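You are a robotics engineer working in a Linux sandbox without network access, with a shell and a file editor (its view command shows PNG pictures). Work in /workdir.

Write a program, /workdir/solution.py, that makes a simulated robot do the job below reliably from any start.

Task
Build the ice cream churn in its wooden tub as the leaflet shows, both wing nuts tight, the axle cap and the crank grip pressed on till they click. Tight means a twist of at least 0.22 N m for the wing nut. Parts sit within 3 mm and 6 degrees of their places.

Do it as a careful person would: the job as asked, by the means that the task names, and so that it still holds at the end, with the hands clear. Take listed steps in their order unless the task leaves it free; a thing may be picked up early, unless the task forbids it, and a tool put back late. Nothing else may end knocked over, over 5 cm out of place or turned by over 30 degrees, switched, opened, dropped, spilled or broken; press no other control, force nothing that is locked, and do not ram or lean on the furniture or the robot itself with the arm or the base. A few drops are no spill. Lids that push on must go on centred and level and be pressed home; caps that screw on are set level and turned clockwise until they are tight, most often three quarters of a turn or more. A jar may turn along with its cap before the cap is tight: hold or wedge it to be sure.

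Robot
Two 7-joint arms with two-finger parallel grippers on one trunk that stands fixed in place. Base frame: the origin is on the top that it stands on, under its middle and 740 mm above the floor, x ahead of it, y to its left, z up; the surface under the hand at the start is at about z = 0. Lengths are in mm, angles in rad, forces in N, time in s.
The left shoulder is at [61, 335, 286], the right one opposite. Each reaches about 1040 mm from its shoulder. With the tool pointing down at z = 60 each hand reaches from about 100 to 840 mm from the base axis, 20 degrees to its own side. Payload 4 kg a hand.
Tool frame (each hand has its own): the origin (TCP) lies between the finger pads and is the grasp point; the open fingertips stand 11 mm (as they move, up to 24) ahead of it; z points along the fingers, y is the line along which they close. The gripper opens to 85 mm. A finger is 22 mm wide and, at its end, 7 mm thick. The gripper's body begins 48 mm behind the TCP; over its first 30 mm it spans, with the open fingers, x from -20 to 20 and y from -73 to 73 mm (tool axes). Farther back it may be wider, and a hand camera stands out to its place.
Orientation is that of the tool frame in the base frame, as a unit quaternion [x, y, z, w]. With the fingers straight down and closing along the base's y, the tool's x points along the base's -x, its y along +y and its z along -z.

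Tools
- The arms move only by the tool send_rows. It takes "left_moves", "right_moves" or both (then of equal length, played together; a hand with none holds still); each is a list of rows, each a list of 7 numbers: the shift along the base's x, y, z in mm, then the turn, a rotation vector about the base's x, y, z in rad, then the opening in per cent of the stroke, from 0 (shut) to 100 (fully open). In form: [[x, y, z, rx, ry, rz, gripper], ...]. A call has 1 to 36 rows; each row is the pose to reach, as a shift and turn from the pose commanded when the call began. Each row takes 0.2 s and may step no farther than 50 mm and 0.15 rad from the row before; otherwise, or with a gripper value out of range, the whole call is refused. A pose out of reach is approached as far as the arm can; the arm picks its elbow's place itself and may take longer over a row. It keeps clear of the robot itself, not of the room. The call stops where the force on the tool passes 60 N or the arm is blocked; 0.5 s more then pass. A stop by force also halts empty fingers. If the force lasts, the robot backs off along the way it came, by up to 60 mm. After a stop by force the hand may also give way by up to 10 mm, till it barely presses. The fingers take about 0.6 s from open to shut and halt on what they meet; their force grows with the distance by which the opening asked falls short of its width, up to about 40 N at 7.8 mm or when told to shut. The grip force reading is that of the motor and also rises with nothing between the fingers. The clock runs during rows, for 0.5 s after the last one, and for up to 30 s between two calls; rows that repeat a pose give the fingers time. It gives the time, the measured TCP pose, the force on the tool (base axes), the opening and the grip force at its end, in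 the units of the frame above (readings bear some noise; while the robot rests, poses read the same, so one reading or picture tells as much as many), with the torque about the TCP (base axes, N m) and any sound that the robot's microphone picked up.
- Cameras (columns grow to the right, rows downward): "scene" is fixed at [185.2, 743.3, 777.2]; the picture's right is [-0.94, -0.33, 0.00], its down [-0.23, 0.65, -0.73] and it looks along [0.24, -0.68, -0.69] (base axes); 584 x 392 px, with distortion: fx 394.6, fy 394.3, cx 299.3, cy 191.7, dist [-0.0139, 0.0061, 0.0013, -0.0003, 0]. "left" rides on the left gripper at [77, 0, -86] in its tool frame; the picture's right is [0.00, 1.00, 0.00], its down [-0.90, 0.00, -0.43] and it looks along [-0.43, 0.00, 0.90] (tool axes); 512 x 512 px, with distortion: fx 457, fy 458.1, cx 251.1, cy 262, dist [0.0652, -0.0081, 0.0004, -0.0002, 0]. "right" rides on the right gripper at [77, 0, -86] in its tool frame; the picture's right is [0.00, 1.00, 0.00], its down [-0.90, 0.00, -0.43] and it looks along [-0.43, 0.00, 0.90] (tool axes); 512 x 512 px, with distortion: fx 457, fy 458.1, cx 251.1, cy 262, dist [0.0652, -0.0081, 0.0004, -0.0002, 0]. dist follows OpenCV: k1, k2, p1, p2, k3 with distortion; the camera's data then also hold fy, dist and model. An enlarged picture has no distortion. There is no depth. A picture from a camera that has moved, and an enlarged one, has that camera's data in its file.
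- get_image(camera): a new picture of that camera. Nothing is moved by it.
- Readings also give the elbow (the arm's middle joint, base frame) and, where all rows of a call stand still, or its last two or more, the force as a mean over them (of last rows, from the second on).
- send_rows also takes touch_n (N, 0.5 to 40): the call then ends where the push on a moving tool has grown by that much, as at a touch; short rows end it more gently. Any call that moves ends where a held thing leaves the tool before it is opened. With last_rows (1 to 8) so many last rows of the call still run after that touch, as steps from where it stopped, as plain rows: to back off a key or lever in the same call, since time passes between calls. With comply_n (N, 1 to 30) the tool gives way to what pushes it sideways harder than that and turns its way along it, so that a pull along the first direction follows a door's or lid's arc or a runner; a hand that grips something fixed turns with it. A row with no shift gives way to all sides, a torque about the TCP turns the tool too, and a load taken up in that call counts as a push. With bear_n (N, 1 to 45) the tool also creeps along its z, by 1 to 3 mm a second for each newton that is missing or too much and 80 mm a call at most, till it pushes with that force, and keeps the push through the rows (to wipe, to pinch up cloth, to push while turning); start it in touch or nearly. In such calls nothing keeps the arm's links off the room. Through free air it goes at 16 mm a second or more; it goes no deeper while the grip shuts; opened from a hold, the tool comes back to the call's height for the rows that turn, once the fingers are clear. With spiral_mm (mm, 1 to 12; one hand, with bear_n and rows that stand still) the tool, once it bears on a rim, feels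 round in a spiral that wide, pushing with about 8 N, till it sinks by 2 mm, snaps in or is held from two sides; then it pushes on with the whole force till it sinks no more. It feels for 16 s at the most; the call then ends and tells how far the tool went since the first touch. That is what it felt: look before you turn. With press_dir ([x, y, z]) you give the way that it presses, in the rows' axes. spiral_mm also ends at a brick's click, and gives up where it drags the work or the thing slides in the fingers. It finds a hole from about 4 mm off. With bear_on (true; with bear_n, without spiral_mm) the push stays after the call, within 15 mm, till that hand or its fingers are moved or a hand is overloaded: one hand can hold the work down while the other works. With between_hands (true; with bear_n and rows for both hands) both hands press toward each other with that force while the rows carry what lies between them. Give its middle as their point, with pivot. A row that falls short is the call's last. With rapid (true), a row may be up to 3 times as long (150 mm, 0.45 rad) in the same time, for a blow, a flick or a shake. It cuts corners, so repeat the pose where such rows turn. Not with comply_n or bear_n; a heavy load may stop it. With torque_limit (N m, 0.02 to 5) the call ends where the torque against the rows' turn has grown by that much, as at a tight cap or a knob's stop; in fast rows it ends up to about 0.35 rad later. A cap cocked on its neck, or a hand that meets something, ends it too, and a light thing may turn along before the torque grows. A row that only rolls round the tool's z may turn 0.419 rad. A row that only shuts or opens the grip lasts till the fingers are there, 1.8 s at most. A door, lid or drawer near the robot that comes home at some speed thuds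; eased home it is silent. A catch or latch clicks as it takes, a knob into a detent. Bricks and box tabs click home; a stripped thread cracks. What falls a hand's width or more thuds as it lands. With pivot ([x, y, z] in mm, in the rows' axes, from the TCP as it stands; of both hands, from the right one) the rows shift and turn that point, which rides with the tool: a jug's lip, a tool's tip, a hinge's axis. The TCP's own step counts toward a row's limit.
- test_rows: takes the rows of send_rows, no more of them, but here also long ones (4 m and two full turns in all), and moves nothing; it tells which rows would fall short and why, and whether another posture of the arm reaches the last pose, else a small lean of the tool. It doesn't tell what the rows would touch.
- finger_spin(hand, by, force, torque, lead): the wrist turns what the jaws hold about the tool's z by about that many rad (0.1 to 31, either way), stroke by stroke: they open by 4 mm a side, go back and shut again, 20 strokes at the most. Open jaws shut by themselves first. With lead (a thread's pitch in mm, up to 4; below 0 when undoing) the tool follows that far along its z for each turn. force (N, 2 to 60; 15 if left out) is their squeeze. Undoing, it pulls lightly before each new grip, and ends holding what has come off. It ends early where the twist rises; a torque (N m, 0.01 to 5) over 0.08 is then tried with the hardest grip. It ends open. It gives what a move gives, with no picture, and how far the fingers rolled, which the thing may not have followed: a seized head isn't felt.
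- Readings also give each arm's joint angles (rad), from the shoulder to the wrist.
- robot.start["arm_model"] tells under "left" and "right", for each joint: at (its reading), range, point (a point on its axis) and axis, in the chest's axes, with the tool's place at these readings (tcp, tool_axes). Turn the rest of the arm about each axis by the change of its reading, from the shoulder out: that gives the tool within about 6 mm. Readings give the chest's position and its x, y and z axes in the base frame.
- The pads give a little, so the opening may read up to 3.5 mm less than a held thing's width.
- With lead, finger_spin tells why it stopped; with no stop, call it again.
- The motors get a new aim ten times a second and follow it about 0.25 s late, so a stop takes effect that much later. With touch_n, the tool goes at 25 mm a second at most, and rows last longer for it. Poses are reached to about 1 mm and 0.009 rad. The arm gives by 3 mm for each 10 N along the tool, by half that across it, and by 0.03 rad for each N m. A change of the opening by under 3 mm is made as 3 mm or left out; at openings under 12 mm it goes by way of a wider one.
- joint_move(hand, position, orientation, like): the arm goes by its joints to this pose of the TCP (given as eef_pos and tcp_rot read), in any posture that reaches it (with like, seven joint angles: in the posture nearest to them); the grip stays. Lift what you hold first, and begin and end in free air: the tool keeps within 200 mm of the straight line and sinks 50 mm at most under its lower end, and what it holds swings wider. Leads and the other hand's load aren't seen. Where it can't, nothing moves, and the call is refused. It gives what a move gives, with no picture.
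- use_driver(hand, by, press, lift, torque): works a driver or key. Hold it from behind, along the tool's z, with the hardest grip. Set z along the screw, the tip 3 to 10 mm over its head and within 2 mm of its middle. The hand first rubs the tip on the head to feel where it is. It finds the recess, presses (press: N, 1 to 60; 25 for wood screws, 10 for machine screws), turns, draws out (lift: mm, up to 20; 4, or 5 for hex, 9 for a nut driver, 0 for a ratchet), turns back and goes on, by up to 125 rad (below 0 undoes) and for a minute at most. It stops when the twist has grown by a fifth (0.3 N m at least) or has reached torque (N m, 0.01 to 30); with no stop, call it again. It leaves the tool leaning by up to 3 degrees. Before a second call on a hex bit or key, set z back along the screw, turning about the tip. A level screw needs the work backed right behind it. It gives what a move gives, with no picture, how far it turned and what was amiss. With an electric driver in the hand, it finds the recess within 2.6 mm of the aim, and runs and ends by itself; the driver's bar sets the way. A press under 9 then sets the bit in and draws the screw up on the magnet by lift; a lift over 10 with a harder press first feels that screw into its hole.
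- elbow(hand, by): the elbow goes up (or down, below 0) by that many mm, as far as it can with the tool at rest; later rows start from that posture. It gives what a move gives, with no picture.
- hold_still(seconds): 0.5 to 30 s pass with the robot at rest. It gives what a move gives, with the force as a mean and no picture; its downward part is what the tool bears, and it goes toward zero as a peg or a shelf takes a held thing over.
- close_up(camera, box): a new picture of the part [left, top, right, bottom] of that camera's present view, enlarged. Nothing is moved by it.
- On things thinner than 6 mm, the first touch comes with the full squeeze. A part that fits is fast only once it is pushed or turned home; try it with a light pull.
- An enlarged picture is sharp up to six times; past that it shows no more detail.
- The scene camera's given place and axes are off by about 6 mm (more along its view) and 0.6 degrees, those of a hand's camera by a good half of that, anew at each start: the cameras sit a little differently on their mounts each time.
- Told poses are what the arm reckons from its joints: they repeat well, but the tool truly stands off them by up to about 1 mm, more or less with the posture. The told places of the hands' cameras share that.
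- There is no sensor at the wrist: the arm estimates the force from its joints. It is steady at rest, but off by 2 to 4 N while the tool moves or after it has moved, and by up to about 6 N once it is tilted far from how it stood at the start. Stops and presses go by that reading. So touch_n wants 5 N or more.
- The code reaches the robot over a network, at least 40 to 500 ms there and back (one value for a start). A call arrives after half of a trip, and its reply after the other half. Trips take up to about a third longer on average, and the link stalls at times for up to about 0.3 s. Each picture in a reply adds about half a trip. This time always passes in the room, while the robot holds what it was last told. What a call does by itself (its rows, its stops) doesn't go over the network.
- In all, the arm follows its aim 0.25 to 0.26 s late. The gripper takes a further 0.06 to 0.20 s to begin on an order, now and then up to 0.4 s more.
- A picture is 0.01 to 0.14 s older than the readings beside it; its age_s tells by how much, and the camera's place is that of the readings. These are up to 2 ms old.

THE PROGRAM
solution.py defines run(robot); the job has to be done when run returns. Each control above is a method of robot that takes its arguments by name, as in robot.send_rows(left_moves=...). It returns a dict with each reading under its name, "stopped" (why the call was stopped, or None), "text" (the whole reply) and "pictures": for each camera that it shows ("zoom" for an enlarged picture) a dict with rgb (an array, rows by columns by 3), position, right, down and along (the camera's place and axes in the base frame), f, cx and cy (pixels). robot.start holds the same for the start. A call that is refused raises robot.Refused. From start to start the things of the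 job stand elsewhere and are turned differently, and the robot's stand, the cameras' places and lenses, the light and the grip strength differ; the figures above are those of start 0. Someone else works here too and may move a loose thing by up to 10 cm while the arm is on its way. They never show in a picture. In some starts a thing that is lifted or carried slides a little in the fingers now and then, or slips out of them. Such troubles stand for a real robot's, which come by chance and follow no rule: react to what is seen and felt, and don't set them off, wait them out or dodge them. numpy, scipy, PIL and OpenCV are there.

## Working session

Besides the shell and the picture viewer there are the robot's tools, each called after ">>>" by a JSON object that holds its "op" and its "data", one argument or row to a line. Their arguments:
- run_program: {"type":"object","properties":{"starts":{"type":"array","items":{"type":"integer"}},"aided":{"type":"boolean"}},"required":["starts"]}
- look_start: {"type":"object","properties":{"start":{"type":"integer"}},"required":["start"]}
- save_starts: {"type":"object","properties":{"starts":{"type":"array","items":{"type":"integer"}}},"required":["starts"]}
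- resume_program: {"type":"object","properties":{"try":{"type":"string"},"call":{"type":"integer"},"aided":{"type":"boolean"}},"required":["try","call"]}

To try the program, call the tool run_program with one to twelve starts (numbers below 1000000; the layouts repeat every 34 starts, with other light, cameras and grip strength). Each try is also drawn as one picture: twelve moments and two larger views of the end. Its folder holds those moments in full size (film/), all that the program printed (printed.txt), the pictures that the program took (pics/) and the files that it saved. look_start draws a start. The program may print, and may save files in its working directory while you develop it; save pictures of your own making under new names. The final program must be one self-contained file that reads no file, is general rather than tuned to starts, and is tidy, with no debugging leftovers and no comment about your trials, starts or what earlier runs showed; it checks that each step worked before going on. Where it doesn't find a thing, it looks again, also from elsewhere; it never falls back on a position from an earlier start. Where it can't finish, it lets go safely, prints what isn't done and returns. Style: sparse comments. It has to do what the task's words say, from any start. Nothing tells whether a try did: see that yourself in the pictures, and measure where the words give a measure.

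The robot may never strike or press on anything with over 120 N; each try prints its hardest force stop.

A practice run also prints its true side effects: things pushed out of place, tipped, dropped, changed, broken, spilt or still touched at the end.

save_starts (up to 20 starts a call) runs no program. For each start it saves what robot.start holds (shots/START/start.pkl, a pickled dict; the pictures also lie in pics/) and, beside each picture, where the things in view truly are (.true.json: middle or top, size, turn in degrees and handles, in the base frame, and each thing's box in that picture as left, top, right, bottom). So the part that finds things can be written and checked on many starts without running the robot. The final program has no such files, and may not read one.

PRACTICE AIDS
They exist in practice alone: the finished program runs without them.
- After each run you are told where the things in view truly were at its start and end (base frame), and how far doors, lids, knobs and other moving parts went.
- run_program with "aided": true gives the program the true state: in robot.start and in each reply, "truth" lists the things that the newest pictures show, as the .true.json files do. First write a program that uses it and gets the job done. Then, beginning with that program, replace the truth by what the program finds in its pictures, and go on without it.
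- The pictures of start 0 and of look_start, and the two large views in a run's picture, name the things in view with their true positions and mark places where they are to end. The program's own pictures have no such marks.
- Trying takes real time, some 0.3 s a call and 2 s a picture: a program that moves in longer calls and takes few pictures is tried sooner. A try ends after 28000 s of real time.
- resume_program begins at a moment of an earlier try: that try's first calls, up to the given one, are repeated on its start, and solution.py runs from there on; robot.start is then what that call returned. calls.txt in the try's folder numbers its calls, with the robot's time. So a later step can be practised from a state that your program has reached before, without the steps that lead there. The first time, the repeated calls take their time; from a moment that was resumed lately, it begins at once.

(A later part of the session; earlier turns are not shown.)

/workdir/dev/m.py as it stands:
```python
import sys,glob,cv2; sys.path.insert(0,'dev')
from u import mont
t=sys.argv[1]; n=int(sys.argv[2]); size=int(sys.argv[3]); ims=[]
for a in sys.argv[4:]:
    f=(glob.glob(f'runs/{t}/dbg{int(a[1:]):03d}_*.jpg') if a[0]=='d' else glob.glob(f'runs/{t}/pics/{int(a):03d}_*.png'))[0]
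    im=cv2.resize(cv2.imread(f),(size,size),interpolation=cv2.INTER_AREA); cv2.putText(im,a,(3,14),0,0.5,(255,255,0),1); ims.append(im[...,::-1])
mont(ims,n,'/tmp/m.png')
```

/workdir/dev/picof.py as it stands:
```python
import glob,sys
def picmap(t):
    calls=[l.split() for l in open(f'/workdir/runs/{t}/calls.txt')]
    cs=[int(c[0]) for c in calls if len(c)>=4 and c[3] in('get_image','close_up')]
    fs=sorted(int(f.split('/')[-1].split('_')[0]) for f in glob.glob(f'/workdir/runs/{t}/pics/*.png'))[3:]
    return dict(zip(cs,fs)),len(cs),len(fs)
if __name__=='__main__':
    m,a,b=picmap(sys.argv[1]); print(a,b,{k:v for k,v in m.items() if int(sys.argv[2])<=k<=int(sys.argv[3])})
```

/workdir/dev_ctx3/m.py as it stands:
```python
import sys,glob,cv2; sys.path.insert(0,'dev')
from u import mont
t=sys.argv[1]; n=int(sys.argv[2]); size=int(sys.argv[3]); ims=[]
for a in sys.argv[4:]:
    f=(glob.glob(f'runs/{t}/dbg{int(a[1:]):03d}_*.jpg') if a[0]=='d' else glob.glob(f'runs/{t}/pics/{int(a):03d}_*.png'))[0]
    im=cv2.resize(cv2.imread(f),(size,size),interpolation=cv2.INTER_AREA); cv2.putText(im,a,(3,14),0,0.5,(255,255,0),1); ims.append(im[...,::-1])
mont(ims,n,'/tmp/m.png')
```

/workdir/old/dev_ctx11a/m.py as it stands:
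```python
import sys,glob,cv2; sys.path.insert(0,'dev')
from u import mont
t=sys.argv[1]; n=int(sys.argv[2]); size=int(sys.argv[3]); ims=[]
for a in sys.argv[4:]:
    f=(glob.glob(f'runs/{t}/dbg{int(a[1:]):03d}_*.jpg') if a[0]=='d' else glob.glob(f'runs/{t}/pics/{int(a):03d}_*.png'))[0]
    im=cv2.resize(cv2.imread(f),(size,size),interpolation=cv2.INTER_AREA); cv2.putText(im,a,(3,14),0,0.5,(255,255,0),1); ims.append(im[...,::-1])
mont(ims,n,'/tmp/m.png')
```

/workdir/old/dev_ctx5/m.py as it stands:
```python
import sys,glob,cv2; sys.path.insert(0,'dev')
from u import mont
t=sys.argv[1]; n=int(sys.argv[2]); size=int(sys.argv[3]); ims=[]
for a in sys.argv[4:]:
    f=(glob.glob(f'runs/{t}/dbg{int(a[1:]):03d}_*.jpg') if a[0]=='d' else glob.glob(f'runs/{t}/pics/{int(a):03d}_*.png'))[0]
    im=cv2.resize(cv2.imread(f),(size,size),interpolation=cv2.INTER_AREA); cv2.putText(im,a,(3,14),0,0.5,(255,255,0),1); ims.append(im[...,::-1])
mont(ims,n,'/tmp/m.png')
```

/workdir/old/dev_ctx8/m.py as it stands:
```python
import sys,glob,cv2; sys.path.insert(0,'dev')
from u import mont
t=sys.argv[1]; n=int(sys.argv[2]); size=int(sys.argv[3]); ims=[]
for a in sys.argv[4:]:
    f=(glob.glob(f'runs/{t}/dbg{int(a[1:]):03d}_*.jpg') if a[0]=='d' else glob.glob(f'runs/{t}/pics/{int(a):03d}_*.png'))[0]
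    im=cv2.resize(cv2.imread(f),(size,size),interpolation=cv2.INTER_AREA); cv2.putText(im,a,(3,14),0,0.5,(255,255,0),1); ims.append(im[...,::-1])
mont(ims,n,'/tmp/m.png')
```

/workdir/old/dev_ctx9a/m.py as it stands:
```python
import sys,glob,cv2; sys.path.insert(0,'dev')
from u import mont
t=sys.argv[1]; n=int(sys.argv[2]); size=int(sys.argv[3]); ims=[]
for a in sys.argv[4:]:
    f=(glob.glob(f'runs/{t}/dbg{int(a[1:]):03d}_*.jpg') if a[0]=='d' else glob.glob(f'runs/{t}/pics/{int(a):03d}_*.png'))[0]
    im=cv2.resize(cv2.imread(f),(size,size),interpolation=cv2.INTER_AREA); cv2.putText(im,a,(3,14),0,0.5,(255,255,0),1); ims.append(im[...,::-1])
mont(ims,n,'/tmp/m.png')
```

```bash
cd /workdir && cat dev/p9_job.py | head -520
```

```text
# ---------------------------------------------------------------- the job

PECKS = [(0, 0), (0, 0)] + [(1, k * PI / 2) for k in (0, 2, 1, 3)]
PECKS += [(1.7, k * PI / 4) for k in (1, 5, 3, 7, 0, 4, 2, 6)]
MESHING = [(0.6, 0), (1.4, 0)] + [(1.4, side * a) for a in (0.04, 0.08, 0.12, 0.16) for side in (1, -1)]
PITCH = 1.25
STUD_REACH = 690
PUSH_FITS = (CAP, GRIP)
ROCKING = (-0.38, 0.16, -0.08, 0.025)


class Job:
    def __init__(self, robot):
        self.rig = Rig(robot)
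        self.scout, self.planner = Scout(self.rig), Planner(self.rig)
        self.tub, self.cranked = self.scout.tub, False

    def built(self, kind):
        return next((t for t in self.rig.things if t.kind is kind and t.seat is not None), None)

    # ---- taking and leaving parts

    def approach(self, part, plan):
        """Brings the open fingers round a part, which is measured twice on the way."""
        rig, hand, kind = self.rig, plan.hand, part.kind
        self.scout.calibrate(hand)
        part.T, grasp, opening = plan.start, plan.skew @ plan.grasp, plan.width + plan.extra
        self.planner.shunned.append(part.T @ grasp)
        if opening < rig.width(hand):
            rig.set_fingers(hand, opening)
        rig.opening[hand] = opening
        tool = part.T @ grasp
        others, points, near = rig.scenery(part), apply(part.T, part.shape.sparse), tool @ shift(z=-45)
        looks = [tool @ shift(-x, 0, -z) for z in (110, 85, 60) for x in (45, 20, 0)] + [tool @ shift(-80, 0, -110)]
        looks.sort(key=lambda T: -min(rig.camera_at(hand, T).sees(points, others).mean(), 0.5))
        rig.travel(hand, next((T for T in looks if rig.can_pass(hand, [T, near], 4)), near))
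        first = rig.view(hand, part.surroundings(14))
        score, T = locate(first, kind, part.T, part.middle, 12, others, sweep=0.8)
        if score < 0.55 * kind.clarity * min(1, 0.1 + 1.5 * first.sees(points, others).mean()):
            raise Missed(f"the {part.name} is not where it was")
        part.T = relabel(kind, T, part.T)
        if not self.planner.stance(hand, [part], part.T @ grasp, opening, 40, 15, plan.slack):
            raise Trouble(f"the {part.name} needs another grasp")
        rig.glide(hand, part.T @ grasp @ shift(z=-42))
        rig.check_move(hand)
        second = rig.view(hand, part.surroundings(8))
        T = refine([first, second], part.shape, part.T, (5, 5, 1, 0, 0, 0.1), 2.0, others)
        in_view = len(second.edges_of(part.shape, T, others)) > 25
        if in_view and second.score(part.shape, T, others) < 0.35 * kind.clarity:
            raise Missed(f"the {part.name} is not where it was")
        part.T = shift(z=part.T[2, 3] - T[2, 3]) @ T
        rig.glide(hand, part.T @ grasp, pace=6, touch_n=12)
        if rig.now["stopped"]:
            raise Missed(f"the fingers met something at the {part.name}")
        if norm((rig.tool(hand) - part.T @ grasp)[:3, 3]) > 2 + plan.slack:
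            raise Trouble(f"the hand fell short of the {part.name}")

    def pick(self, part, plan):
        rig, hand = self.rig, plan.hand
        self.approach(part, plan)
        hold = inv(rig.tool(hand)) @ part.T @ plan.skew
        hold[1, 3] = inv(plan.grasp)[1, 3]
        # A fallen part may flip between fingers that shut at full speed.
        may_flip = lean_of(part.T) > 0.1 and plan.width > 15
        for opening in plan.width + np.array([6.5, 3, -0.5, -4]) if may_flip else ():
            rig.set_fingers(hand, opening)
        rig.set_fingers(hand, 0)
        if may_flip and 3 < rig.width(hand) <= plan.width - 6:
            raise Lost(f"the {part.name} flipped between the fingers")
        if not max(1.5, plan.width - 6) < rig.width(hand) < plan.width + 2 + plan.slack:
            raise Missed(f"the fingers missed the {part.name}")
        rig.held, rig.hold, rig.squeezed = part, hold, rig.width(hand)
        self.planner.shunned.pop()
        rig.lift_clear(hand)
        self.measure_hold()

    def measure_hold(self):
        """Measures how the held part sits in the fingers, where it may have slid or swung."""
        rig, part = self.rig, self.rig.held
        points = apply(rig.load, part.shape.sparse)
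        view = rig.view(rig.hand, np.r_[points - 6, points + 6])
        frame = rig.tool(rig.hand) @ shift(z=finger_tip(rig.width(rig.hand)) - 4)
        score, T = fit_hold(view, part.shape, rig.load, frame)
        swung = norm(rotvec(T @ inv(rig.load))) > 0.2
        if score < (0.45 if swung else 0.3) * part.kind.clarity:
            raise Unclear(f"it is not clear how the {part.name} sits in the fingers")
        rig.hold = inv(rig.tool(rig.hand)) @ T

    def lower(self, T, pace):
        """Lowers the held part to T unless it meets something, and tells how far above T it is."""
        rig = self.rig
        rig.glide(rig.hand, T @ inv(rig.hold), pace=pace, touch_n=7)
        return rig.load[2, 3] - T[2, 3]

    def release(self):
        rig = self.rig
        rig.held.T, rig.held = rig.load, None
        self.back_off()

    def back_off(self):
        rig, hand = self.rig, self.rig.hand
        rig.set_fingers(hand, max(rig.opening[hand], min(rig.width(hand) + LOOSE, STROKE)))
        rig.glide(hand, rig.tool(hand) @ shift(z=-24), pace=10)

    def put_down(self, goals):
        """Leaves the held part on the table in one of these poses, the first if it can."""
        rig, hand, part = self.rig, self.rig.hand, self.rig.held
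        costs = [(stance[0] + (T is not goals[0]), T) for T in goals if (stance := self.planner.leaving(T))]
        if not costs:
            raise Trouble(f"there is no place for the {part.name}")
        goal = min(costs, key=lambda option: option[0])[1]
        rig.travel(hand, shift(z=30) @ goal @ inv(rig.hold))
        with contextlib.suppress(Unclear):
            self.measure_hold()
        if self.lower(shift(z=6) @ goal, 5) < 15:
            self.lower(shift(z=-2) @ goal, 1.5)
        if rig.load[2, 3] > goal[2, 3] + 6 and len(self.planner.taken) < 4:
            self.planner.taken.append(goal[:2, 3])
            raise Trouble(f"something is under the {part.name}")
        self.release()
        part.T = goal
        rig.lift_clear(hand)
        if lean_of(goal) > 0.01 or part.last_seen is not None:
            part.forget()

    def set_aside(self):
        """Leaves the held part anywhere: upright if that can be done, else as it hangs."""
        rig, part = self.rig, self.rig.held
        rig.lift_clear(rig.hand)
        spots = self.planner.spots(part)
        hanging = part.shape.grounded(pose(rot=rig.load[:3, :3]))
        for rest in (np.eye(4), hanging):
            goals = [T for spot in spots for T in self.planner.placings(part, spot, rest, 2 * PI)]
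            if any(map(self.planner.leaving, goals)):
                break
        self.put_down(goals)

    def shove(self, part):
        """Pushes a part out of a place where the fingers can't take it."""
        rig, (hand, start, end) = self.rig, self.planner.to_shove(part)
        rig.set_fingers(hand, 0)
        rig.travel(hand, start @ shift(z=-45))
        rig.glide(hand, start, pace=6, touch_n=12)
        if not rig.now["stopped"]:
            rig.glide(hand, end, pace=5, touch_n=9)
            part.T = pose(0.8 * (rig.tool(hand) - start)[:3, 3] * (1, 1, 0)) @ part.T
        self.recover()

    def swivel(self, can):
        """Drags a lying can round under the open fingertips, as it would roll away from a push."""
        rig, (hand, tool, drag, angle) = self.rig, self.planner.to_swivel(can)
        rig.travel(hand, tool @ shift(z=-45))
        rig.set_fingers(hand, ASTRIDE)
        rig.glide(hand, tool @ shift(z=6), pace=2, touch_n=7)
        hold = inv(rig.tool(hand)) @ can.T
        rig.set_fingers(hand, ASTRIDE - 8)
        rig.glide(hand, pose(drag) @ rig.tool(hand), pace=5, touch_n=20)
        if not rig.now["stopped"]:
            rig.roll(hand, angle, 0.1, torque_limit=1.5)
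        can.T = rig.tool(hand) @ hold
        self.recover()

    # ---- putting parts in

    def seat_by(self, step, mouth):
        """Where a part belongs, going by one of its mouths."""
        hosts = mouth.host, next((m.host for m in step.mouths if m.keyed), TUB)
        seat, keyed = (host.T @ inv(host.seat) @ step.seat for host in map(self.built, hosts))
        return seat @ turn(Z * yaw_of(inv(seat) @ keyed))

    def entry(self, step, mouth, spin, rise=0.0):
        """The pose of a part as it comes to a mouth, or some way before that."""
        return self.seat_by(step, mouth) @ shift(z=mouth.entry - step.seat[2, 3] + rise) @ spin

    def feature(self, step, mouth):
        """The host of a mouth, the mouth's middle, and the piece of the host that shows where it is."""
        host = self.built(mouth.host)
        middle = apply(inv(host.seat), (*step.seat[:2, 3], mouth.height))
        return host, apply(host.T, middle), host.shape.near(middle, mouth.size or 130)

    def lookout(self, step, spin):
        """A tool pose near the seat from which the mouth shows past the held part, and its height over the mouth."""
        rig, hand, first = self.rig, self.rig.hand, step.mouths[0]
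        host, _, piece = self.feature(step, next((m for m in step.mouths if m.size), first))
        points = apply(host.T, piece.edges[::len(piece.edges) // 40 + 1, :3])
        best = -np.inf, None, None
        for rise, x, y in itertools.product((22, 12, 35, 55, 85, 120, 150), (55, 30, 0, -40), (0, 45, -45)):
            over = self.entry(step, first, spin, rise) @ inv(rig.hold)
            look = over @ shift(-x, y)
            merit = -0.002 * (2 * abs(rise - 22) + abs(x - 55) + abs(y))
            if merit + 1 > best[0]:
                blockers = [(rig.held.shape, look @ rig.hold), *rig.scenery(host)]
                merit += rig.camera_at(hand, look).sees(points, blockers).mean()
                if merit > best[0] and rig.can_pass(hand, [look, over], 6):
                    best = merit, look, rise
        if best[1] is None:
            raise Trouble("there is no room over the seat")
        return best[1:]

    def track_churn(self):
        """Brings the churn's pose up to date from where the hand is."""
        if not self.scout.track(self.rig.view(self.rig.hand), 0.35, 0.01 if self.built(BRIDGE) else 0.001):
            raise Trouble("the tub is not where it was")

    def aim(self, step, spin):
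        """Brings the held part over its seat, and measures on the way where the mouths are."""
        rig, hand = self.rig, self.rig.hand
        look, rise = self.lookout(step, spin)
        rig.travel(hand, look)
        self.measure_hold()
        self.track_churn()
        for mouth in step.mouths:
            if mouth.size:
                host, middle, piece = self.feature(step, mouth)
                view = rig.view(hand, middle + (mouth.size + 5) * np.r_[np.eye(3), -np.eye(3)])
                yaws = np.linspace(-0.8, 0.7, 16) if mouth.keyed or mouth.host is PADDLE else [0]
                score, T = pinpoint(view, piece, host.T, middle, yaws, rig.in_sight(host))
                doubt = (apply(T @ inv(host.T), middle) - middle) / 2 * (mouth.host in (BRIDGE, LARGE_GEAR))
                if score > 0.25:
                    host.T = pose(-doubt) @ T
        rig.glide(hand, self.entry(step, step.mouths[0], spin, rise) @ inv(rig.hold))
        rig.check_move(hand)
        self.measure_hold()

    def enter(self, step, mouth, spin):
        """Lowers the held part into a mouth; where it meets the rim, it tries again a little aside."""
        rig, hand = self.rig, self.rig.hand
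        entry = self.entry(step, mouth, spin)
        if rig.load[2, 3] > entry[2, 3] + 7 and not any(self.lower(entry @ shift(z=4), 5) < 2.5 for _ in range(3)):
            raise Trouble("something is in the way")
        if mouth.play:
            asides = [pose(mouth.play * r * way(yaw_of(rig.tool(hand)) + a)) for r, a in PECKS]
        else:
            outward = self.built(BRIDGE).T[:3, 0]
            asides = [pose(out * outward) @ about(entry[:3, 3], Z * a) for out, a in MESHING]
        if rig.held.kind is BUSH and mouth.host is BRIDGE:
            twist = about(entry[:3, 3], Z * 0.7 * np.sign(rig.joints(hand)[6] * rig.arms[hand].signs[6]))
            asides[2:] = [aside @ twist for aside in asides[:10]]
        for k, aside in enumerate(asides):
            if k:
                rig.glide(hand, aside @ entry @ shift(z=3) @ inv(rig.hold), pace=2)
            if self.lower(aside @ entry @ shift(z=-4.5), 1.5) < 2:
                return
        raise Trouble(f"the {rig.held.name} does not go in")

    def settle(self, step):
        """Lowers the held part the rest of the way, easing it to and fro if it sticks."""
        rig = self.rig
        _, _, axis, at = self.seat_by(step, step.mouths[-1])[:3].T
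        seat = pose(axis * (at[2] - rig.load[2, 3])) @ rig.load
        short = 5.0 if step.kind in PUSH_FITS else 2.5
        for k, (r, a) in enumerate(PECKS[:6]):
            if k:
                rig.glide(rig.hand, shift(z=2) @ rig.tool(rig.hand))
            twist = turn(Z * 0.15 * (k % 2) * (step.kind.period == 0))
            if self.lower(shift(z=-1.5) @ pose(0.7 * r * way(a)) @ seat @ twist, 3) < 1.5 + short:
                return
        if rig.load[2, 3] > at[2] + short + 3:
            raise Trouble(f"the {rig.held.name} does not go home")

    def line_up(self, step, spin):
        """Centres the held part on the bridge and turns it, with what is geared to it, into line."""
        rig, bridge = self.rig, self.built(BRIDGE)
        seat = bridge.T @ inv(bridge.seat) @ step.seat @ spin
        aside = np.clip((seat - rig.load)[:2, 3], -1.5, 1.5)
        turned = about(rig.load[:3, 3], Z * yaw_of(inv(rig.load) @ seat))
        rig.glide(rig.hand, shift(*aside, 0.8) @ turned @ rig.tool(rig.hand))

    def insert(self, step, spin):
        rig = self.rig
        for tries_left in (2, 1, 0):
            try:
                self.aim(step, spin)
                rig.heard = ""
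                for mouth in step.mouths:
                    self.enter(step, mouth, spin)
                if step.kind is NUT:
                    return self.start_thread()
                self.settle(step)
                if step.kind in (SMALL_GEAR, LARGE_GEAR, CRANK):
                    self.line_up(step, spin)
                return
            except Trouble as trouble:
                if not (tries_left and rig.held):
                    raise
                report(trouble)
                rig.lift_clear(rig.hand)
                self.scout.measure_tub()

    def measure(self, part, yaws=(0,)):
        """The score of a part close before the hand, whose pose is brought up to date."""
        view, others = self.rig.view(self.rig.hand, part.surroundings(6)), self.rig.scenery(part)
        T = max((part.T @ turn(Z * yaw) for yaw in yaws), key=lambda T: view.score(part.shape, T, others, slack=1.0))
        part.T = refine([view], part.shape, T, (1.5, 1.5, 1, 0.02, 0.02, 0.1), 3.0, others)
        return view.score(part.shape, part.T, others)

    def inspect(self, part, step):
        """Checks that a part that was let go sits in its seat, and counts it as built in."""
        seat, sag = self.seat_by(step, step.mouths[-1]), SAG if part.kind is CRANK else np.eye(4)
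        part.T, part.seat = part.T @ sag, None
        if self.measure(part) < 0.3 * part.kind.clarity:
            raise Lost(f"the {part.name} is not in its seat")
        miss, pushed = inv(seat) @ part.T @ inv(sag), part.kind in PUSH_FITS
        if norm(miss[:2, 3]) > 4 or miss[2, 3] > (9 if pushed else 4) or lean_of(miss) > 0.1:
            raise Trouble(f"the {part.name} does not sit right")
        part.seat = step.seat
        part.T = relabel(part.kind, seat @ flat(*miss[:2, 3] * pushed, yaw_of(miss)), self.tub.T @ step.seat) @ sag

    # ---- wing nuts

    def stroke_start(self, at, hold):
        """The heading of a nut from which the wrist best makes a clockwise half turn."""
        def strain(yaw):
            arm = self.rig.arms[self.rig.hand]
            ends = [arm.solve(pose(at) @ turn(Z * (yaw - a)) @ inv(hold)) for a in (0, PI / 2, PI)]
            return np.inf if any(q is None for q in ends) else max(abs(q[6]) for q in ends)

        return min(np.arange(0, 2 * PI, 0.1), key=strain)

    def start_thread(self):
        """Sets the held nut on its stud, gives it half a turn and tries it with a light pull."""
        rig, hand = self.rig, self.rig.hand
        self.lower(shift(z=-3) @ rig.load, 1)
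        rig.roll(hand, -PI, 0.16, -PITCH / 2, torque_limit=0.6)
        before, height = rig.push(hand), rig.load[2, 3]
        rig.glide(hand, shift(z=4) @ rig.tool(hand), pace=0.8, touch_n=7)
        if not rig.now["stopped"] and before - rig.push(hand) < 5:
            raise Trouble("the wing nut did not take the thread")
        rig.glide(hand, shift(z=height - rig.load[2, 3]) @ rig.tool(hand))

    def feels_tight(self, slack):
        """Turns on in small steps, and tells whether the twist comes to about twice what is asked."""
        rig, twists = self.rig, []
        while len(twists) < 10:
            twists.append(rig.twist(rig.hand) - slack)
            recent = np.mean(twists[-3:])
            if twists[-1] > 0.75 or (len(twists) >= 3 and recent > 0.48):
                return True
            if len(twists) >= 4 and recent < 0.15:
                break
            rig.roll(rig.hand, -0.1, 0.06)
        return False

    def tighten(self, nut):
        """Runs a nut down by half turns. The fingers hold its hub, and their edges drive its wings."""
        rig, hand, down = self.rig, self.rig.hand, nut.seat[2, 3]
        grasp = grasp_of(NUT.holds[0], np.eye(4), 0, 0)
        start, idle = self.stroke_start(nut.T[:3, 3], inv(grasp)), []
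        rig.set_fingers(hand, 48)
        if norm(rig.tool(hand)[:3, 3] - apply(nut.T, grasp[:3, 3])) > 10:
            rig.travel(hand, flat(*nut.T[:2, 3], start, nut.T[2, 3] + 24) @ grasp)
        for _ in range(22):
            rig.roll(hand, wrap(start - yaw_of(rig.tool(hand) @ inv(grasp)) - 2.1) + 2.1, 0.4)
            idle.append(rig.twist(hand))
            if self.measure(nut) < 0.4 * NUT.clarity:
                nut.seat = None
                raise Lost("the wing nut is not on its stud")
            early = wrap(yaw_of(nut.T) - start + 1.1, PI) - 1.1
            nut.T = flat(*nut.T[:2, 3], start + early, max(nut.T[2, 3], down))
            rig.glide(hand, nut.T @ grasp, pace=5, touch_n=12)
            rig.set_fingers(hand, 0)
            hold = inv(rig.tool(hand)) @ nut.T
            rig.roll(hand, -PI - early, 0.16, -PITCH / 2, torque_limit=0.5)
            resists = rig.now["stopped"] or rig.twist(hand) - np.median(idle) > 0.3
            tight = resists and nut.T[2, 3] < down + 2.5 and self.feels_tight(np.median(idle))
            nut.T = rig.tool(hand) @ hold
            rig.set_fingers(hand, 48)
            if tight:
                return self.back_off()
        raise Trouble("the wing nut does not come tight")

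    # ---- push fits

    def hover(self, part, places, yaws=np.arange(24) * PI / 12, along=()):
        """Takes open fingers to just over a built-in part that is to go through these places, and gives the grasp."""
        hand, grasp = self.planner.steady(part, places, yaws, along)
        self.scout.calibrate(hand)
        self.rig.set_fingers(hand, part.kind.holds[0].width + WIDE)
        self.rig.travel(hand, pose(places[0]) @ grasp @ shift(z=-30))
        self.track_churn()
        return grasp

    def press(self, part):
        """Presses a part on with the shut fingertips, harder and harder till it clicks."""
        rig, hand, axis = self.rig, self.rig.hand, part.T[:3, 2]
        if rig.clicked:
            return
        tool = pose(apply(part.T, Z * part.shape.box[1, 2]), rig.tool(hand)[:3, :3]) @ shift(z=-finger_tip(0))
        rig.glide(hand, pose(14 * axis) @ tool)
        rig.set_fingers(hand, 0)
        idle, depth = rig.push(hand), 0.0
        rig.glide(hand, pose(-3 * axis) @ tool, pace=2, touch_n=7)
        while not rig.clicked and rig.push(hand) - idle < 49 and depth < 30 and rig.tool(hand)[2, 3] > tool[2, 3] - 7:
            rig.rows(hand, np.outer((-1, -2), (*axis, 0, 0, 0)))
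            depth += 2
        rig.rows(hand, np.outer(np.linspace(0, depth + 12, 6)[1:], (*axis, 0, 0, 0)))
        if not rig.clicked:
            raise Trouble(f"the {part.name} did not click")

    def crank_stroke(self, angles):
        """Pushes the grip through these angles round the axle. It is stiff on its pin, so the fingers stay loose."""
        rig, crank, grip = self.rig, self.built(CRANK), self.built(GRIP)

        def places():
            return np.array([apply(about(crank.T[:3, 3], Z * a) @ crank.T, (62, 0, 7)) for a in angles])

        middle = yaw_of(crank.T) + (min(angles) + max(angles)) / 2
        grasp = self.hover(grip, places()[::3], (middle, middle + PI), [crank])
        self.measure_crank()
        rig.glide(rig.hand, pose(places()[0]) @ grasp, pace=5, touch_n=12)
        rig.check_move(rig.hand)
        rig.set_fingers(rig.hand, GRIP.holds[0].width + 3)
        rig.rows(rig.hand, np.c_[places() - places()[0], 0 * places()], touch_n=12)
        reached = apply(rig.tool(rig.hand) @ inv(grasp), (0, 0, 0))
        crank.T = flat(*crank.T[:2, 3], heading(reached - crank.T[:3, 3]), crank.T[2, 3])
        self.back_off()
        self.measure_crank()

    def measure_crank(self):
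        crank = self.built(CRANK)
        if self.measure(crank, np.linspace(-0.45, 0.45, 31)) < 0.4 * CRANK.clarity:
            raise Trouble("the crank is not where it should be")
        self.built(GRIP).T = crank.T @ shift(62, 0, 7)

    def crank_forward(self):
        """Turns the crank clockwise till it points outward, and rocks it there to even out the play in the gears."""
        crank, bridge = self.built(CRANK), self.built(BRIDGE)
        crank.T = crank.T @ inv(SAG)
        for _ in range(10):
            angle = wrap(yaw_of(crank.T) - yaw_of(bridge.T) - 2) + 2
            if abs(angle) < 0.04:
                self.cranked = True
                return
            stops = [0, -0.9] if angle > 0.9 else [0, *np.subtract(ROCKING, angle)]
            legs = [np.linspace(a, b, int(abs(b - a) / 0.1) + 2) for a, b in zip(stops, stops[1:])]
            try:
                self.crank_stroke(np.concatenate(legs))
            except Trouble as trouble:
                report(trouble)
                self.recover()
                self.scout.measure_tub()
        raise Trouble("the crank does not turn")

    # ---- the whole

    def stud_offset(self):
        """The way from the farther stud to the base of the arm that would screw its nut on."""
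        bases = [self.rig.arms[hand].root[:3, 3] for hand in self.planner.screwing_hands()]
        studs = apply(self.tub.T, [step.seat[:3, 3] for step in STEPS if step.kind is NUT])
        return max((min(((base - stud) * (1, 1, 0) for base in bases), key=norm) for stud in studs), key=norm)

    def draw_tub(self, offset):
        """Slides the tub by its rim, no farther than it takes to bring both studs within reach."""
        rig, tub = self.rig, self.tub
        length = min(norm(offset) - STUD_REACH + 12, 40)
        hands = rig.hand, other(rig.hand)
        ways = itertools.product((0, 0.3, -0.3, 0.6, -0.6), (0, 0.25, -0.25, 0.5, -0.5), hands, (0, PI))
        for aside, along, hand, flip in ways:
            pull = pose(length * way(heading(offset) + aside))
            angle = heading(offset) + aside + along - yaw_of(tub.T)
            grasp = grasp_of(Pinch(89 * way(angle) + 104 * Z, angle, 8, 8), tub.T, flip, 0)
            room = rig.clearance(hand, raised(apply(pull @ tub.T, tub.shape.skin[::7]), 0), [tub], -200)
            stances = [self.planner.stance(hand, [], tub.T @ grasp, 24, 45, 30),
                       self.planner.stance(hand, [tub], pull @ tub.T @ grasp, 24, 24, 30)]
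            if room > 3 and all(stances):
                break
        else:
            raise Trouble("the tub is too far away")
        self.scout.calibrate(hand)
        rig.travel(hand, tub.T @ grasp @ shift(z=-110))
        rig.set_fingers(hand, 24)
        rig.glide(hand, tub.T @ grasp, pace=6, touch_n=12)
        if not rig.now["stopped"]:
            rig.set_fingers(hand, 0)
            rig.glide(hand, pull @ rig.tool(hand), pace=3, touch_n=30)
            tub.T = pull @ tub.T
        self.recover()
        self.scout.measure_tub()

    def advance(self, part, step):
        """Makes the next move with a part that is not yet in its seat."""
        rig, seat = self.rig, self.seat_by(step, step.mouths[0])
        plan = self.planner.to_seat(part, part.T, step, seat)
        if plan is None:
            if plan := self.planner.to_stop(part, step, seat):
                self.pick(part, plan)
                return self.put_down(plan.goals)
            (self.swivel if part.kind is CAN else self.shove)(part)
            return part.forget()
        spin = inv(seat) @ plan.goals[0]
        self.pick(part, plan)
        if part.kind is NUT:
            spin = turn(Z * (self.stroke_start(seat[:3, 3], rig.hold) - yaw_of(seat)))
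        self.insert(step, spin)
        if part.kind is NUT:
            part.T, part.seat, rig.held = rig.load, step.seat, None
        else:
            self.release()
            self.inspect(part, step)

    def recover(self):
        """Gets the hand empty and into free air."""
        if self.rig.held:
            self.set_aside()
        else:
            self.back_off()
            self.rig.lift_clear(self.rig.hand)

    def choose(self, step):
        """The part for a step: the one that sits in its seat, or else the handiest of its kind."""
        parts = [part for part in self.scout.parts if part.kind is step.kind]
        if seated := [part for part in parts if part.seat is step.seat]:
            return seated[0]
        loose, seat = [part for part in parts if part.seat is None], self.seat_by(step, step.mouths[0])
        return min(loose, key=lambda part: self.planner.to_seat(part, part.T, step, seat) is None)

    def guesses(self, step):
        """Poses in which a part may have come to rest in its seat or on the way down to it."""
        seat, period = self.seat_by(step, step.mouths[0]), step.kind.period
```

```bash
cd /workdir && sed -n 520,700p dev/p9_job.py; python3 dev/picof.py 063_start214 744 800
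```

```text
        seat, period = self.seat_by(step, step.mouths[0]), step.kind.period
        rises = sorted({0, 3, 6, *(mouth.entry - step.seat[2, 3] for mouth in step.mouths)})
        return [seat @ flat(0, 0, yaw, rise) for rise in rises for yaw in np.arange(0, period or 0.1, PI / 24)]

    def fasten(self, part):
        if part.kind is NUT and not part.fast:
            self.tighten(part)
        elif part.kind in PUSH_FITS and not part.fast:
            self.press(part)
        part.fast = True

    def review(self, part):
        """Looks the churn over, and checks that a part that fits in two ways is the right way round."""
        self.rig.lift_clear(self.rig.hand)
        overview, others = self.scout.overview(), self.rig.scenery(part)
        if part.kind in (PADDLE, BRIDGE):
            poses = [refine(overview.views, part.shape, T, (2, 2, 0, 0, 0, 0.1), 3.0, others)
                     for T in (part.T, part.T @ part.kind.guises[0])]
            right, wrong = (np.divide(*evidence(overview.views, part.shape, T, others)) for T in poses)
            if wrong > right + 0.08:
                part.T, part.seat, part.fast = poses[1], None, False
                raise Trouble(f"the {part.name} is the wrong way round")
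        self.scout.memory = overview

    def build(self, step):
        """Does one step of the leaflet, and tries again where it fails."""
        part, trouble = self.choose(step), None
        for _ in range(16):
            try:
                if trouble:
                    self.recover()
                    trouble = None
                if part.T is None:
                    self.scout.find_again(part, self.guesses(step))
                if part.seat is None:
                    self.advance(part, step)
                elif part.kind in PUSH_FITS and not part.fast:
                    self.hover(part, [part.T[:3, 3]])
                    self.inspect(part, step)
                    self.rig.heard = ""
                if part.seat is not None:
                    self.fasten(part)
                    return self.review(part)
            except Trouble as error:
                report(trouble := error)
                if isinstance(error, Lost):
                    part.forget()
                if isinstance(error, (Missed, Stuck)):
                    part.mirages.append(part.last_seen)
                part.searches += isinstance(error, (NotFound, Stuck))
                if part.searches > 2:
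                    break
        raise Trouble(f"the {part.name} could not be built in")

    def complete(self, steps):
        """Works through some steps and turns the crank; a cap that pops off its catch then is pressed again."""
        for step in steps:
            self.build(step)
        self.rig.heard = ""
        self.crank_forward()
        if "pop" in self.rig.heard:
            self.built(CAP).fast = False
            self.build(STEPS[-1])

    def left_to_do(self):
        left = [f"the {part.name}" for part in self.scout.parts if not part.fast]
        return left if self.cranked else [*left, "turning the crank outward"]

    def prepare(self):
        self.scout.survey()
        self.planner.ground = Delaunay([thing.middle[:2] for thing in self.scout.parts])
        for _ in range(2):
            if norm(self.stud_offset()) > STUD_REACH:
                self.draw_tub(self.stud_offset())
        self.scout.memory = self.scout.overview()

    def let_go(self):
        """Lowers what is still held onto whatever is under it."""
        if self.rig.held:
            self.lower(shift(z=-300) @ self.rig.load, 9)
            self.release()

    def stand_back(self):
        for action in (self.recover, self.let_go, lambda: self.rig.fold(self.rig.hand)):
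            try:
                action()
            except Trouble as trouble:
                report(trouble)


def report(trouble):
    print(f"Trouble: {trouble}.")


def run(robot):
    job = Job(robot)
    try:
        job.prepare()
        job.complete(STEPS)
    except Trouble as trouble:
        report(trouble)
    finally:
        job.stand_back()
    left = job.left_to_do()
    print(f"Not done: {', '.join(left)}." if left else "The churn is built.")
406 406 {745: 808, 747: 810, 749: 812, 755: 818, 757: 820, 765: 828, 774: 837, 776: 839, 781: 845, 783: 847, 785: 849, 787: 851, 789: 853, 791: 855, 793: 857, 795: 859, 796: 860, 798: 862, 800: 864}
```

```bash
cd /workdir && cat dev/p6_rig.py
```

```text
def other(hand):
    return HANDS[hand == "left"]


def finger_tip(width):
    """How far the fingertips stand ahead of the TCP at this opening."""
    return np.sqrt(57.15 ** 2 - (width / 2 - 4.9) ** 2) - 32.44


@functools.cache
def gripper_balls(width):
    """Balls (x, y, z, radius) in the tool frame that fill the gripper, its camera and the wrist."""
    half, tip = width / 2, finger_tip(width)
    finger = [(x, half + 3.5, tip - back, 4) for x in (-7.5, 0, 7.5) for back in (4, 11, 18)]
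    finger += [(x, half + out, tip - back, r) for x in (-6, 6) for out, back, r in ((6, 26, 7), (10, 35, 10))]
    finger += [(0, half + 9, tip - 12, 5.5), (0, half + 15, tip - 48, 16), (0, 39 + half / 1.9, -46 - half / 3, 13)]
    side = finger + [(0, 56 + half / 9, -68 - half / 3, 14), (0, 24, -68, 21), (0, 20, -100, 38)]
    side += [(-44, 7, -93, 14), (62, 28, -154, 24)]
    body = [(0, 0, -68, 21), (75, 0, -95, 28), (45, 0, -110, 28), (-42, 0, -108, 19)]
    wrist = [(0, 0, -135, 42), (0, 0, -185, 78), (0, 0, -260, 50)]
    return np.r_[side, np.multiply(side, (1, -1, 1, 1)), body, wrist]


def moved_balls(T, balls):
    return np.c_[apply(T, balls[:, :3]), balls[:, 3]]


def strung(a, b, r, count):
    return raised(np.linspace(a, b, count), r)


TRUNK = np.r_[strung((0, 0, 0), (0, 0, 70), 50, 4), strung((-90, 0, 110), (50, 0, 110), 38, 7),
              strung((-50, 0, 130), (-150, 0, 850), 28, 26), [(-170, 0, 950, 110)]]
FOLDED = np.array([0, -0.3, 0, 0.5, 0, 1.2, 0])
STROKE = 85.2


class Rig:
    """The two arms, moved clear of all that is known to stand in the room."""

    def __init__(self, robot):
        self.robot, self.now, self.tools = robot, {}, {}
        self.note(robot.start)
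        self.arms = {h: Arm(h, robot.start) for h in HANDS}
        self.lens = {h: robot.start["pictures"][h] for h in HANDS}
        self.told_mount = {h: inv(self.tool(h)) @ pose(p["position"], self.axes_of(p)) for h, p in self.lens.items()}
        self.mount = dict(self.told_mount)
        self.opening = {h: STROKE for h in HANDS}
        columns = [strung(a.root[:3, 3] * (1, 1, 0), a.root[:3, 3], 56, 8) for a in self.arms.values()]
        idle = {h: np.r_[self.arm_balls(h, FOLDED), strung(*self.arms[h].place(FOLDED)[1][:2], 66, 10)] for h in HANDS}
        self.fixed = {h: np.concatenate([TRUNK, *columns, idle[other(h)]]) for h in HANDS}
        self.folded = set()
        self.things = []
        self.wall = None
        self.aimed = {h: self.tool(h)[:3, 3] for h in HANDS}
        self.hand, self.heard = HANDS[0], ""
        self.held = self.hold = self.squeezed = None

    def call(self, name, **arguments):
        try:
            reply = getattr(self.robot, name)(**arguments)
        except self.robot.Refused as refusal:
            raise Refused(f"{name} was refused: {refusal}")
        self.note(reply)
        self.heard += str(reply.get("heard") or "")
        if self.held and (self.width(self.hand) < 0.45 * self.squeezed or "left the tool" in (reply["stopped"] or "")):
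            part, self.held = self.held, None
            part.T, self.aimed[self.hand] = self.load, self.tool(self.hand)[:3, 3]
            raise Lost(f"the {part.name} left the fingers")
        return reply

    def note(self, reply):
        self.now = reply
        for hand in HANDS:
            self.tools[hand] = pose(reply[hand + "_eef_pos"], Rotation.from_quat(reply[hand + "_tcp_rot"]).as_matrix())

    def tool(self, hand):
        return self.tools[hand]

    def joints(self, hand):
        return np.array(self.now[hand + "_joint angles"])

    def width(self, hand):
        return self.now[hand + "_grip_width"]

    def push(self, hand):
        return self.now[hand + "_wrist_force"][2]

    def twist(self, hand):
        return self.now[hand + "_ft_torque"][2]

    @property
    def clicked(self):
        return "snap" in self.heard or "click" in self.heard

    @staticmethod
    def axes_of(picture):
        return Rotation.from_matrix(np.c_[picture["right"], picture["down"], picture["along"]]).as_matrix()

    @property
    def load(self):
        """The pose of the held part."""
        return self.tool(self.hand) @ self.hold

    def scenery(self, *but):
        """Shapes and poses of all known things that are not in the hand."""
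        return [(t.shape, t.T) for t in self.things if t.T is not None and t is not self.held and t not in but]

    def in_sight(self, *but):
        """The scenery and the held part."""
        return self.scenery(*but) + ([(self.held.shape, self.load)] if self.held else [])

    def clearance(self, hand, balls, but=(), floor=0.0):
        """The least distance of these balls from the room, the trunk and the other arm, up to 60."""
        centres, radii = balls[:, :3], balls[:, 3]
        gap = min((centres[:, 2] - radii).min() - floor, 60.0)
        if self.wall is not None:
            gap = min(gap, (-apply(inv(self.wall), centres)[:, 1] - radii).min())
        fixed = self.fixed[hand]
        gap = min(gap, (cdist(centres, fixed[:, :3]) - radii[:, None] - fixed[:, 3]).min())
        for shape, T in self.scenery(*but):
            local = apply(inv(T), centres)
            near = np.linalg.norm(local - np.clip(local, *shape.box), axis=1) - radii < gap
            if near.any():
                gap = min(gap, (shape.tree.query(local[near])[0] - radii[near]).min())
        return gap

    def room(self, part, T):
        """How far a part at pose T would be from other things."""
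        return self.clearance(self.hand, raised(apply(T, part.shape.sparse), 0), [part], -200)

    def arm_balls(self, hand, q, opening=STROKE):
        T, (shoulder, elbow, wrist) = self.arms[hand].place(q)
        links = strung((shoulder + elbow) / 2, elbow, 58, 5), strung(elbow, wrist, 56, 7)
        return np.concatenate([*links, moved_balls(T, gripper_balls(round(opening)))])

    def sweep(self, hand, stops):
        """The balls that fill the arm and its load, at each of many postures between these."""
        postures = [q for a, b in zip(stops, stops[1:] + stops[-1:])
                    for q in np.linspace(a, b, int(abs(b - a) @ (40, 40, 25, 30, 15, 15, 5)) + 1, endpoint=False)]
        balls = np.array([self.arm_balls(hand, q, max(self.width(hand), self.opening[hand])) for q in postures])
        if not self.held:
            return balls
        load = raised(apply(self.hold, self.held.shape.sparse), 3)
        return np.concatenate([balls, [moved_balls(self.arms[hand].place(q)[0], load) for q in postures]], 1)

    def way_clearance(self, hand, stops):
        return self.clearance(hand, np.concatenate(self.sweep(hand, stops)))

    def can_pass(self, hand, tools, gap):
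        """Whether the arm can go straight from one of these poses to the next."""
        stops = [self.arms[hand].solve(T) for T in tools]
        if any(q is None for q in stops) or any(abs(a - b).max() > 1.5 for a, b in zip(stops, stops[1:])):
            return False
        return self.way_clearance(hand, stops) > gap

    def lifted(self, hand, q, level):
        """A posture with the tool higher up: straight up if it can be, else drawn in or raised by the shoulder."""
        arm = self.arms[hand]
        T = arm.place(q)[0]
        inward, rise = (arm.root - T)[:3, 3] * (1, 1, 0), level - T[2, 3]
        swung = np.clip(q - arm.signs * (0, min(rise / norm(inward), 0.6), 0, 0, 0, 0, 0), arm.low, arm.high)
        for back in (0, 30, 60, 100, 150, 220):
            higher = arm.solve(pose(unit(inward) * back + Z * rise) @ T)
            if higher is not None and abs(higher - q).max() < 1.6:
                return max((higher, swung), key=lambda p: self.way_clearance(hand, [q, p])) if back else higher
        return swung

    def detour(self, hand, start, goal, is_clear):
        """A way through postures picked at random, grown from both ends."""
        arm, random, trees = self.arms[hand], np.random.default_rng(0), ([[start]], [[goal]])
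        for side in (0, 1) * 400:
            near = trees[side][random.integers(len(trees[side]))]
            q = np.clip(near[-1] + random.normal(0, 0.2, 7) * (1, 1, 0, 1, 1, 1, 1), arm.low, arm.high)
            if is_clear([near[-1], q]):
                trees[side].append([*near, q])
                far = min(trees[1 - side], key=lambda path: norm(path[-1] - q))
                if is_clear([q, far[-1]]):
                    return [*near, q, *far[::-1]][::-1 if side else 1]
        raise Trouble("there is no clear way")

    def route(self, hand, start, goal):
        """The lowest way between two postures that keeps well clear, but for what is close to something at its ends."""
        ends = [self.sweep(hand, [q])[0] for q in (start, goal)]
        rooms = [np.array([self.clearance(hand, ball[None]) - 3 for ball in end]) for end in ends]

        def is_clear(stops, margin=5):
            balls = self.sweep(hand, stops)
            needs = [room + (margin - 5) / 150 * np.linalg.norm(balls - end, axis=2) for end, room in zip(ends, rooms)]
            balls[..., 3] += np.minimum(np.minimum(*needs), margin)
            return self.clearance(hand, np.concatenate(balls)) >= 0

        heights = [self.arms[hand].place(q)[0][2, 3] for q in (start, goal)]
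        for margin, rise in itertools.product((20, 12, 5), (0, 50, 100, 160, 230, 320, 420)):
            level = min(heights) + rise
            stops = [start, *(self.lifted(hand, q, level) for q, z in zip((start, goal), heights) if z < level), goal]
            if is_clear(stops, margin):
                return stops
        return self.detour(hand, start, goal, is_clear)

    def swing(self, hand, start, goal):
        """A joint move, in pieces where the tool would stray, an outstretched arm would lag, or the robot refuses."""
        arm = self.arms[hand]
        path = np.array([arm.place(q)[0][:3, 3] for q in np.linspace(start, goal, 9)])
        strays = np.linalg.norm(path - np.linspace(path[0], path[-1], 9), axis=1).max() > 130
        sinks = path[:, 2].min() < path[[0, -1], 2].min() - 25
        lags = norm((arm.place(start)[1][2] - arm.root[:3, 3])[:2]) > 650 and start[1] - goal[1] > 0.12
        T = arm.place(goal)[0]
        if not (strays or sinks or lags):
            with contextlib.suppress(Refused):
                at, quaternion = T[:3, 3].tolist(), Rotation.from_matrix(T[:3, :3]).as_quat().tolist()
                self.call("joint_move", hand=hand, position=at, orientation=quaternion, like=goal.tolist())
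                self.aimed[hand] = T[:3, 3]
                return self.check_move(hand)
        if abs(goal - start).max() > 0.12:
            self.swing(hand, start, (start + goal) / 2)
            self.swing(hand, (start + goal) / 2, goal)
        else:
            self.glide(hand, T, touch_n=20)
            self.check_move(hand)

    def check_move(self, hand):
        if reason := self.now["stopped"]:
            self.call("hold_still", seconds=1.5)
            self.aimed[hand] = self.tool(hand)[:3, 3]
            raise Trouble(f"the arm {reason}")

    def go(self, hand, goal):
        for q in self.route(hand, self.joints(hand), goal)[1:]:
            if abs(q - self.joints(hand)).max() > 0.004:
                self.swing(hand, self.joints(hand), q)

    def fold(self, hand):
        if hand not in self.folded:
            self.go(hand, np.r_[FOLDED[:6], np.clip(self.joints(hand)[6], -2.8, 2.8)])
            self.folded.add(hand)

    def travel(self, hand, T):
        """Takes the tool to T through free air, with the other arm folded away."""
        goal = self.arms[hand].solve(T)
        if goal is None:
            raise Trouble("a pose is out of reach")
        self.fold(other(hand))
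        self.folded.discard(hand)
        self.hand = hand
        self.go(hand, goal)

    def rows(self, hand, rows, **options):
        """Plays rows of shifts and turns, and keeps count of the commanded position."""
        percent = float(np.clip(100 * self.opening[hand] / STROKE, 0, 100))
        origin, step = self.aimed[hand], np.array(rows[-1][:3], float)
        self.call("send_rows", **{hand + "_moves": [[*map(float, row), percent] for row in rows]}, **options)
        if self.now["stopped"]:
            step = unit(step) * (unit(step) @ (self.tool(hand)[:3, 3] - origin))
        self.aimed[hand] = origin + step

    def glide(self, hand, T, pace=25.0, **options):
        """Takes the tool to T along a straight line; of the arm's present miss, half is taken to last."""
        here = self.tool(hand)
        origin = here[:3, 3] + np.clip((self.aimed[hand] - here[:3, 3]) / 2, -1.2, 1.2)
        step = np.r_[T[:3, 3] - origin, rotvec(T @ inv(here))]
        count = min(int(max(norm(step[:3]) / pace, norm(step[3:]) / 0.12)) + 1, 36)
        self.rows(hand, np.linspace(0, step, count + 1)[1:], **options)

    def roll(self, hand, angle, pace, rise=0.0, **options):
        """Turns the tool about the upright."""
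        self.rows(hand, np.linspace(0, (0, 0, rise, 0, 0, angle), int(abs(angle) / pace) + 2)[1:], **options)

    def set_fingers(self, hand, opening):
        self.opening[hand] = opening
        self.rows(hand, np.zeros((1, 6)))

    def lift_clear(self, hand):
        """Raises the hand and its load straight up till they are clear of all things, as far as the arm reaches."""
        start = goal = self.tool(hand)
        for rise in (10, 20, 30, 50, 80, 110, 140, 170, 200):
            q = self.arms[hand].solve(shift(z=rise) @ start)
            if q is None:
                break
            goal = shift(z=rise) @ start
            if rise >= 30 and self.way_clearance(hand, [q]) > 9:
                break
        self.glide(hand, goal, pace=10, touch_n=20)
        self.check_move(hand)

    def camera_at(self, hand, tool):
        """The hand's camera as it would see from this tool pose."""
        lens, width = self.lens[hand], self.width(hand)
        blockers = [(FINGER, tool @ turn(Z * a) @ shift(0, width / 2, finger_tip(width))) for a in (0, PI)]
        return Camera(tool @ self.mount[hand], lens["f"], (lens["cx"], lens["cy"]), lens["rgb"].shape[1::-1], blockers)

    def view(self, hand, around=None):
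        """A picture from the hand's camera, enlarged round the given points if there are any."""
        if around is None:
            picture = self.robot.get_image(camera=hand)["pictures"][hand]
        else:
            camera = self.camera_at(hand, self.tool(hand))
            full = camera.size.min()
            uv = np.clip(camera.project(around), 0, full)
            side = int(np.clip(1.15 * np.ptp(uv, axis=0).max() + 20, full / 5, full))
            left, top = (int(c) for c in np.clip((uv.min(0) + uv.max(0) - side) / 2, 0, full - side))
            picture = self.robot.close_up(camera=hand, box=[left, top, left + side, top + side])["pictures"]["zoom"]
        # The camera's axes are told with more digits than the tool's.
        self.tools[hand] = pose(self.tool(hand)[:3, 3], self.axes_of(picture) @ self.told_mount[hand][:3, :3].T)
        camera = self.camera_at(hand, self.tool(hand))
        return View(picture, camera.T, camera.blockers)

    def vantage(self, hand, eye, target, roll=0.0):
        """The tool pose that looks from eye to target, with the picture's top away from the arm's base."""
        along = unit(np.subtract(target, eye))
        right = unit(np.cross(along, way(heading(eye - self.arms[hand].root[:3, 3]) + roll)))
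        return pose(eye, np.c_[right, np.cross(along, right), along]) @ inv(self.mount[hand])
```

```bash
cd /workdir && python3 dev/m.py 063_start214 4 380 818 820 828 837 839 845 847 849
```

```text
(no output)
```

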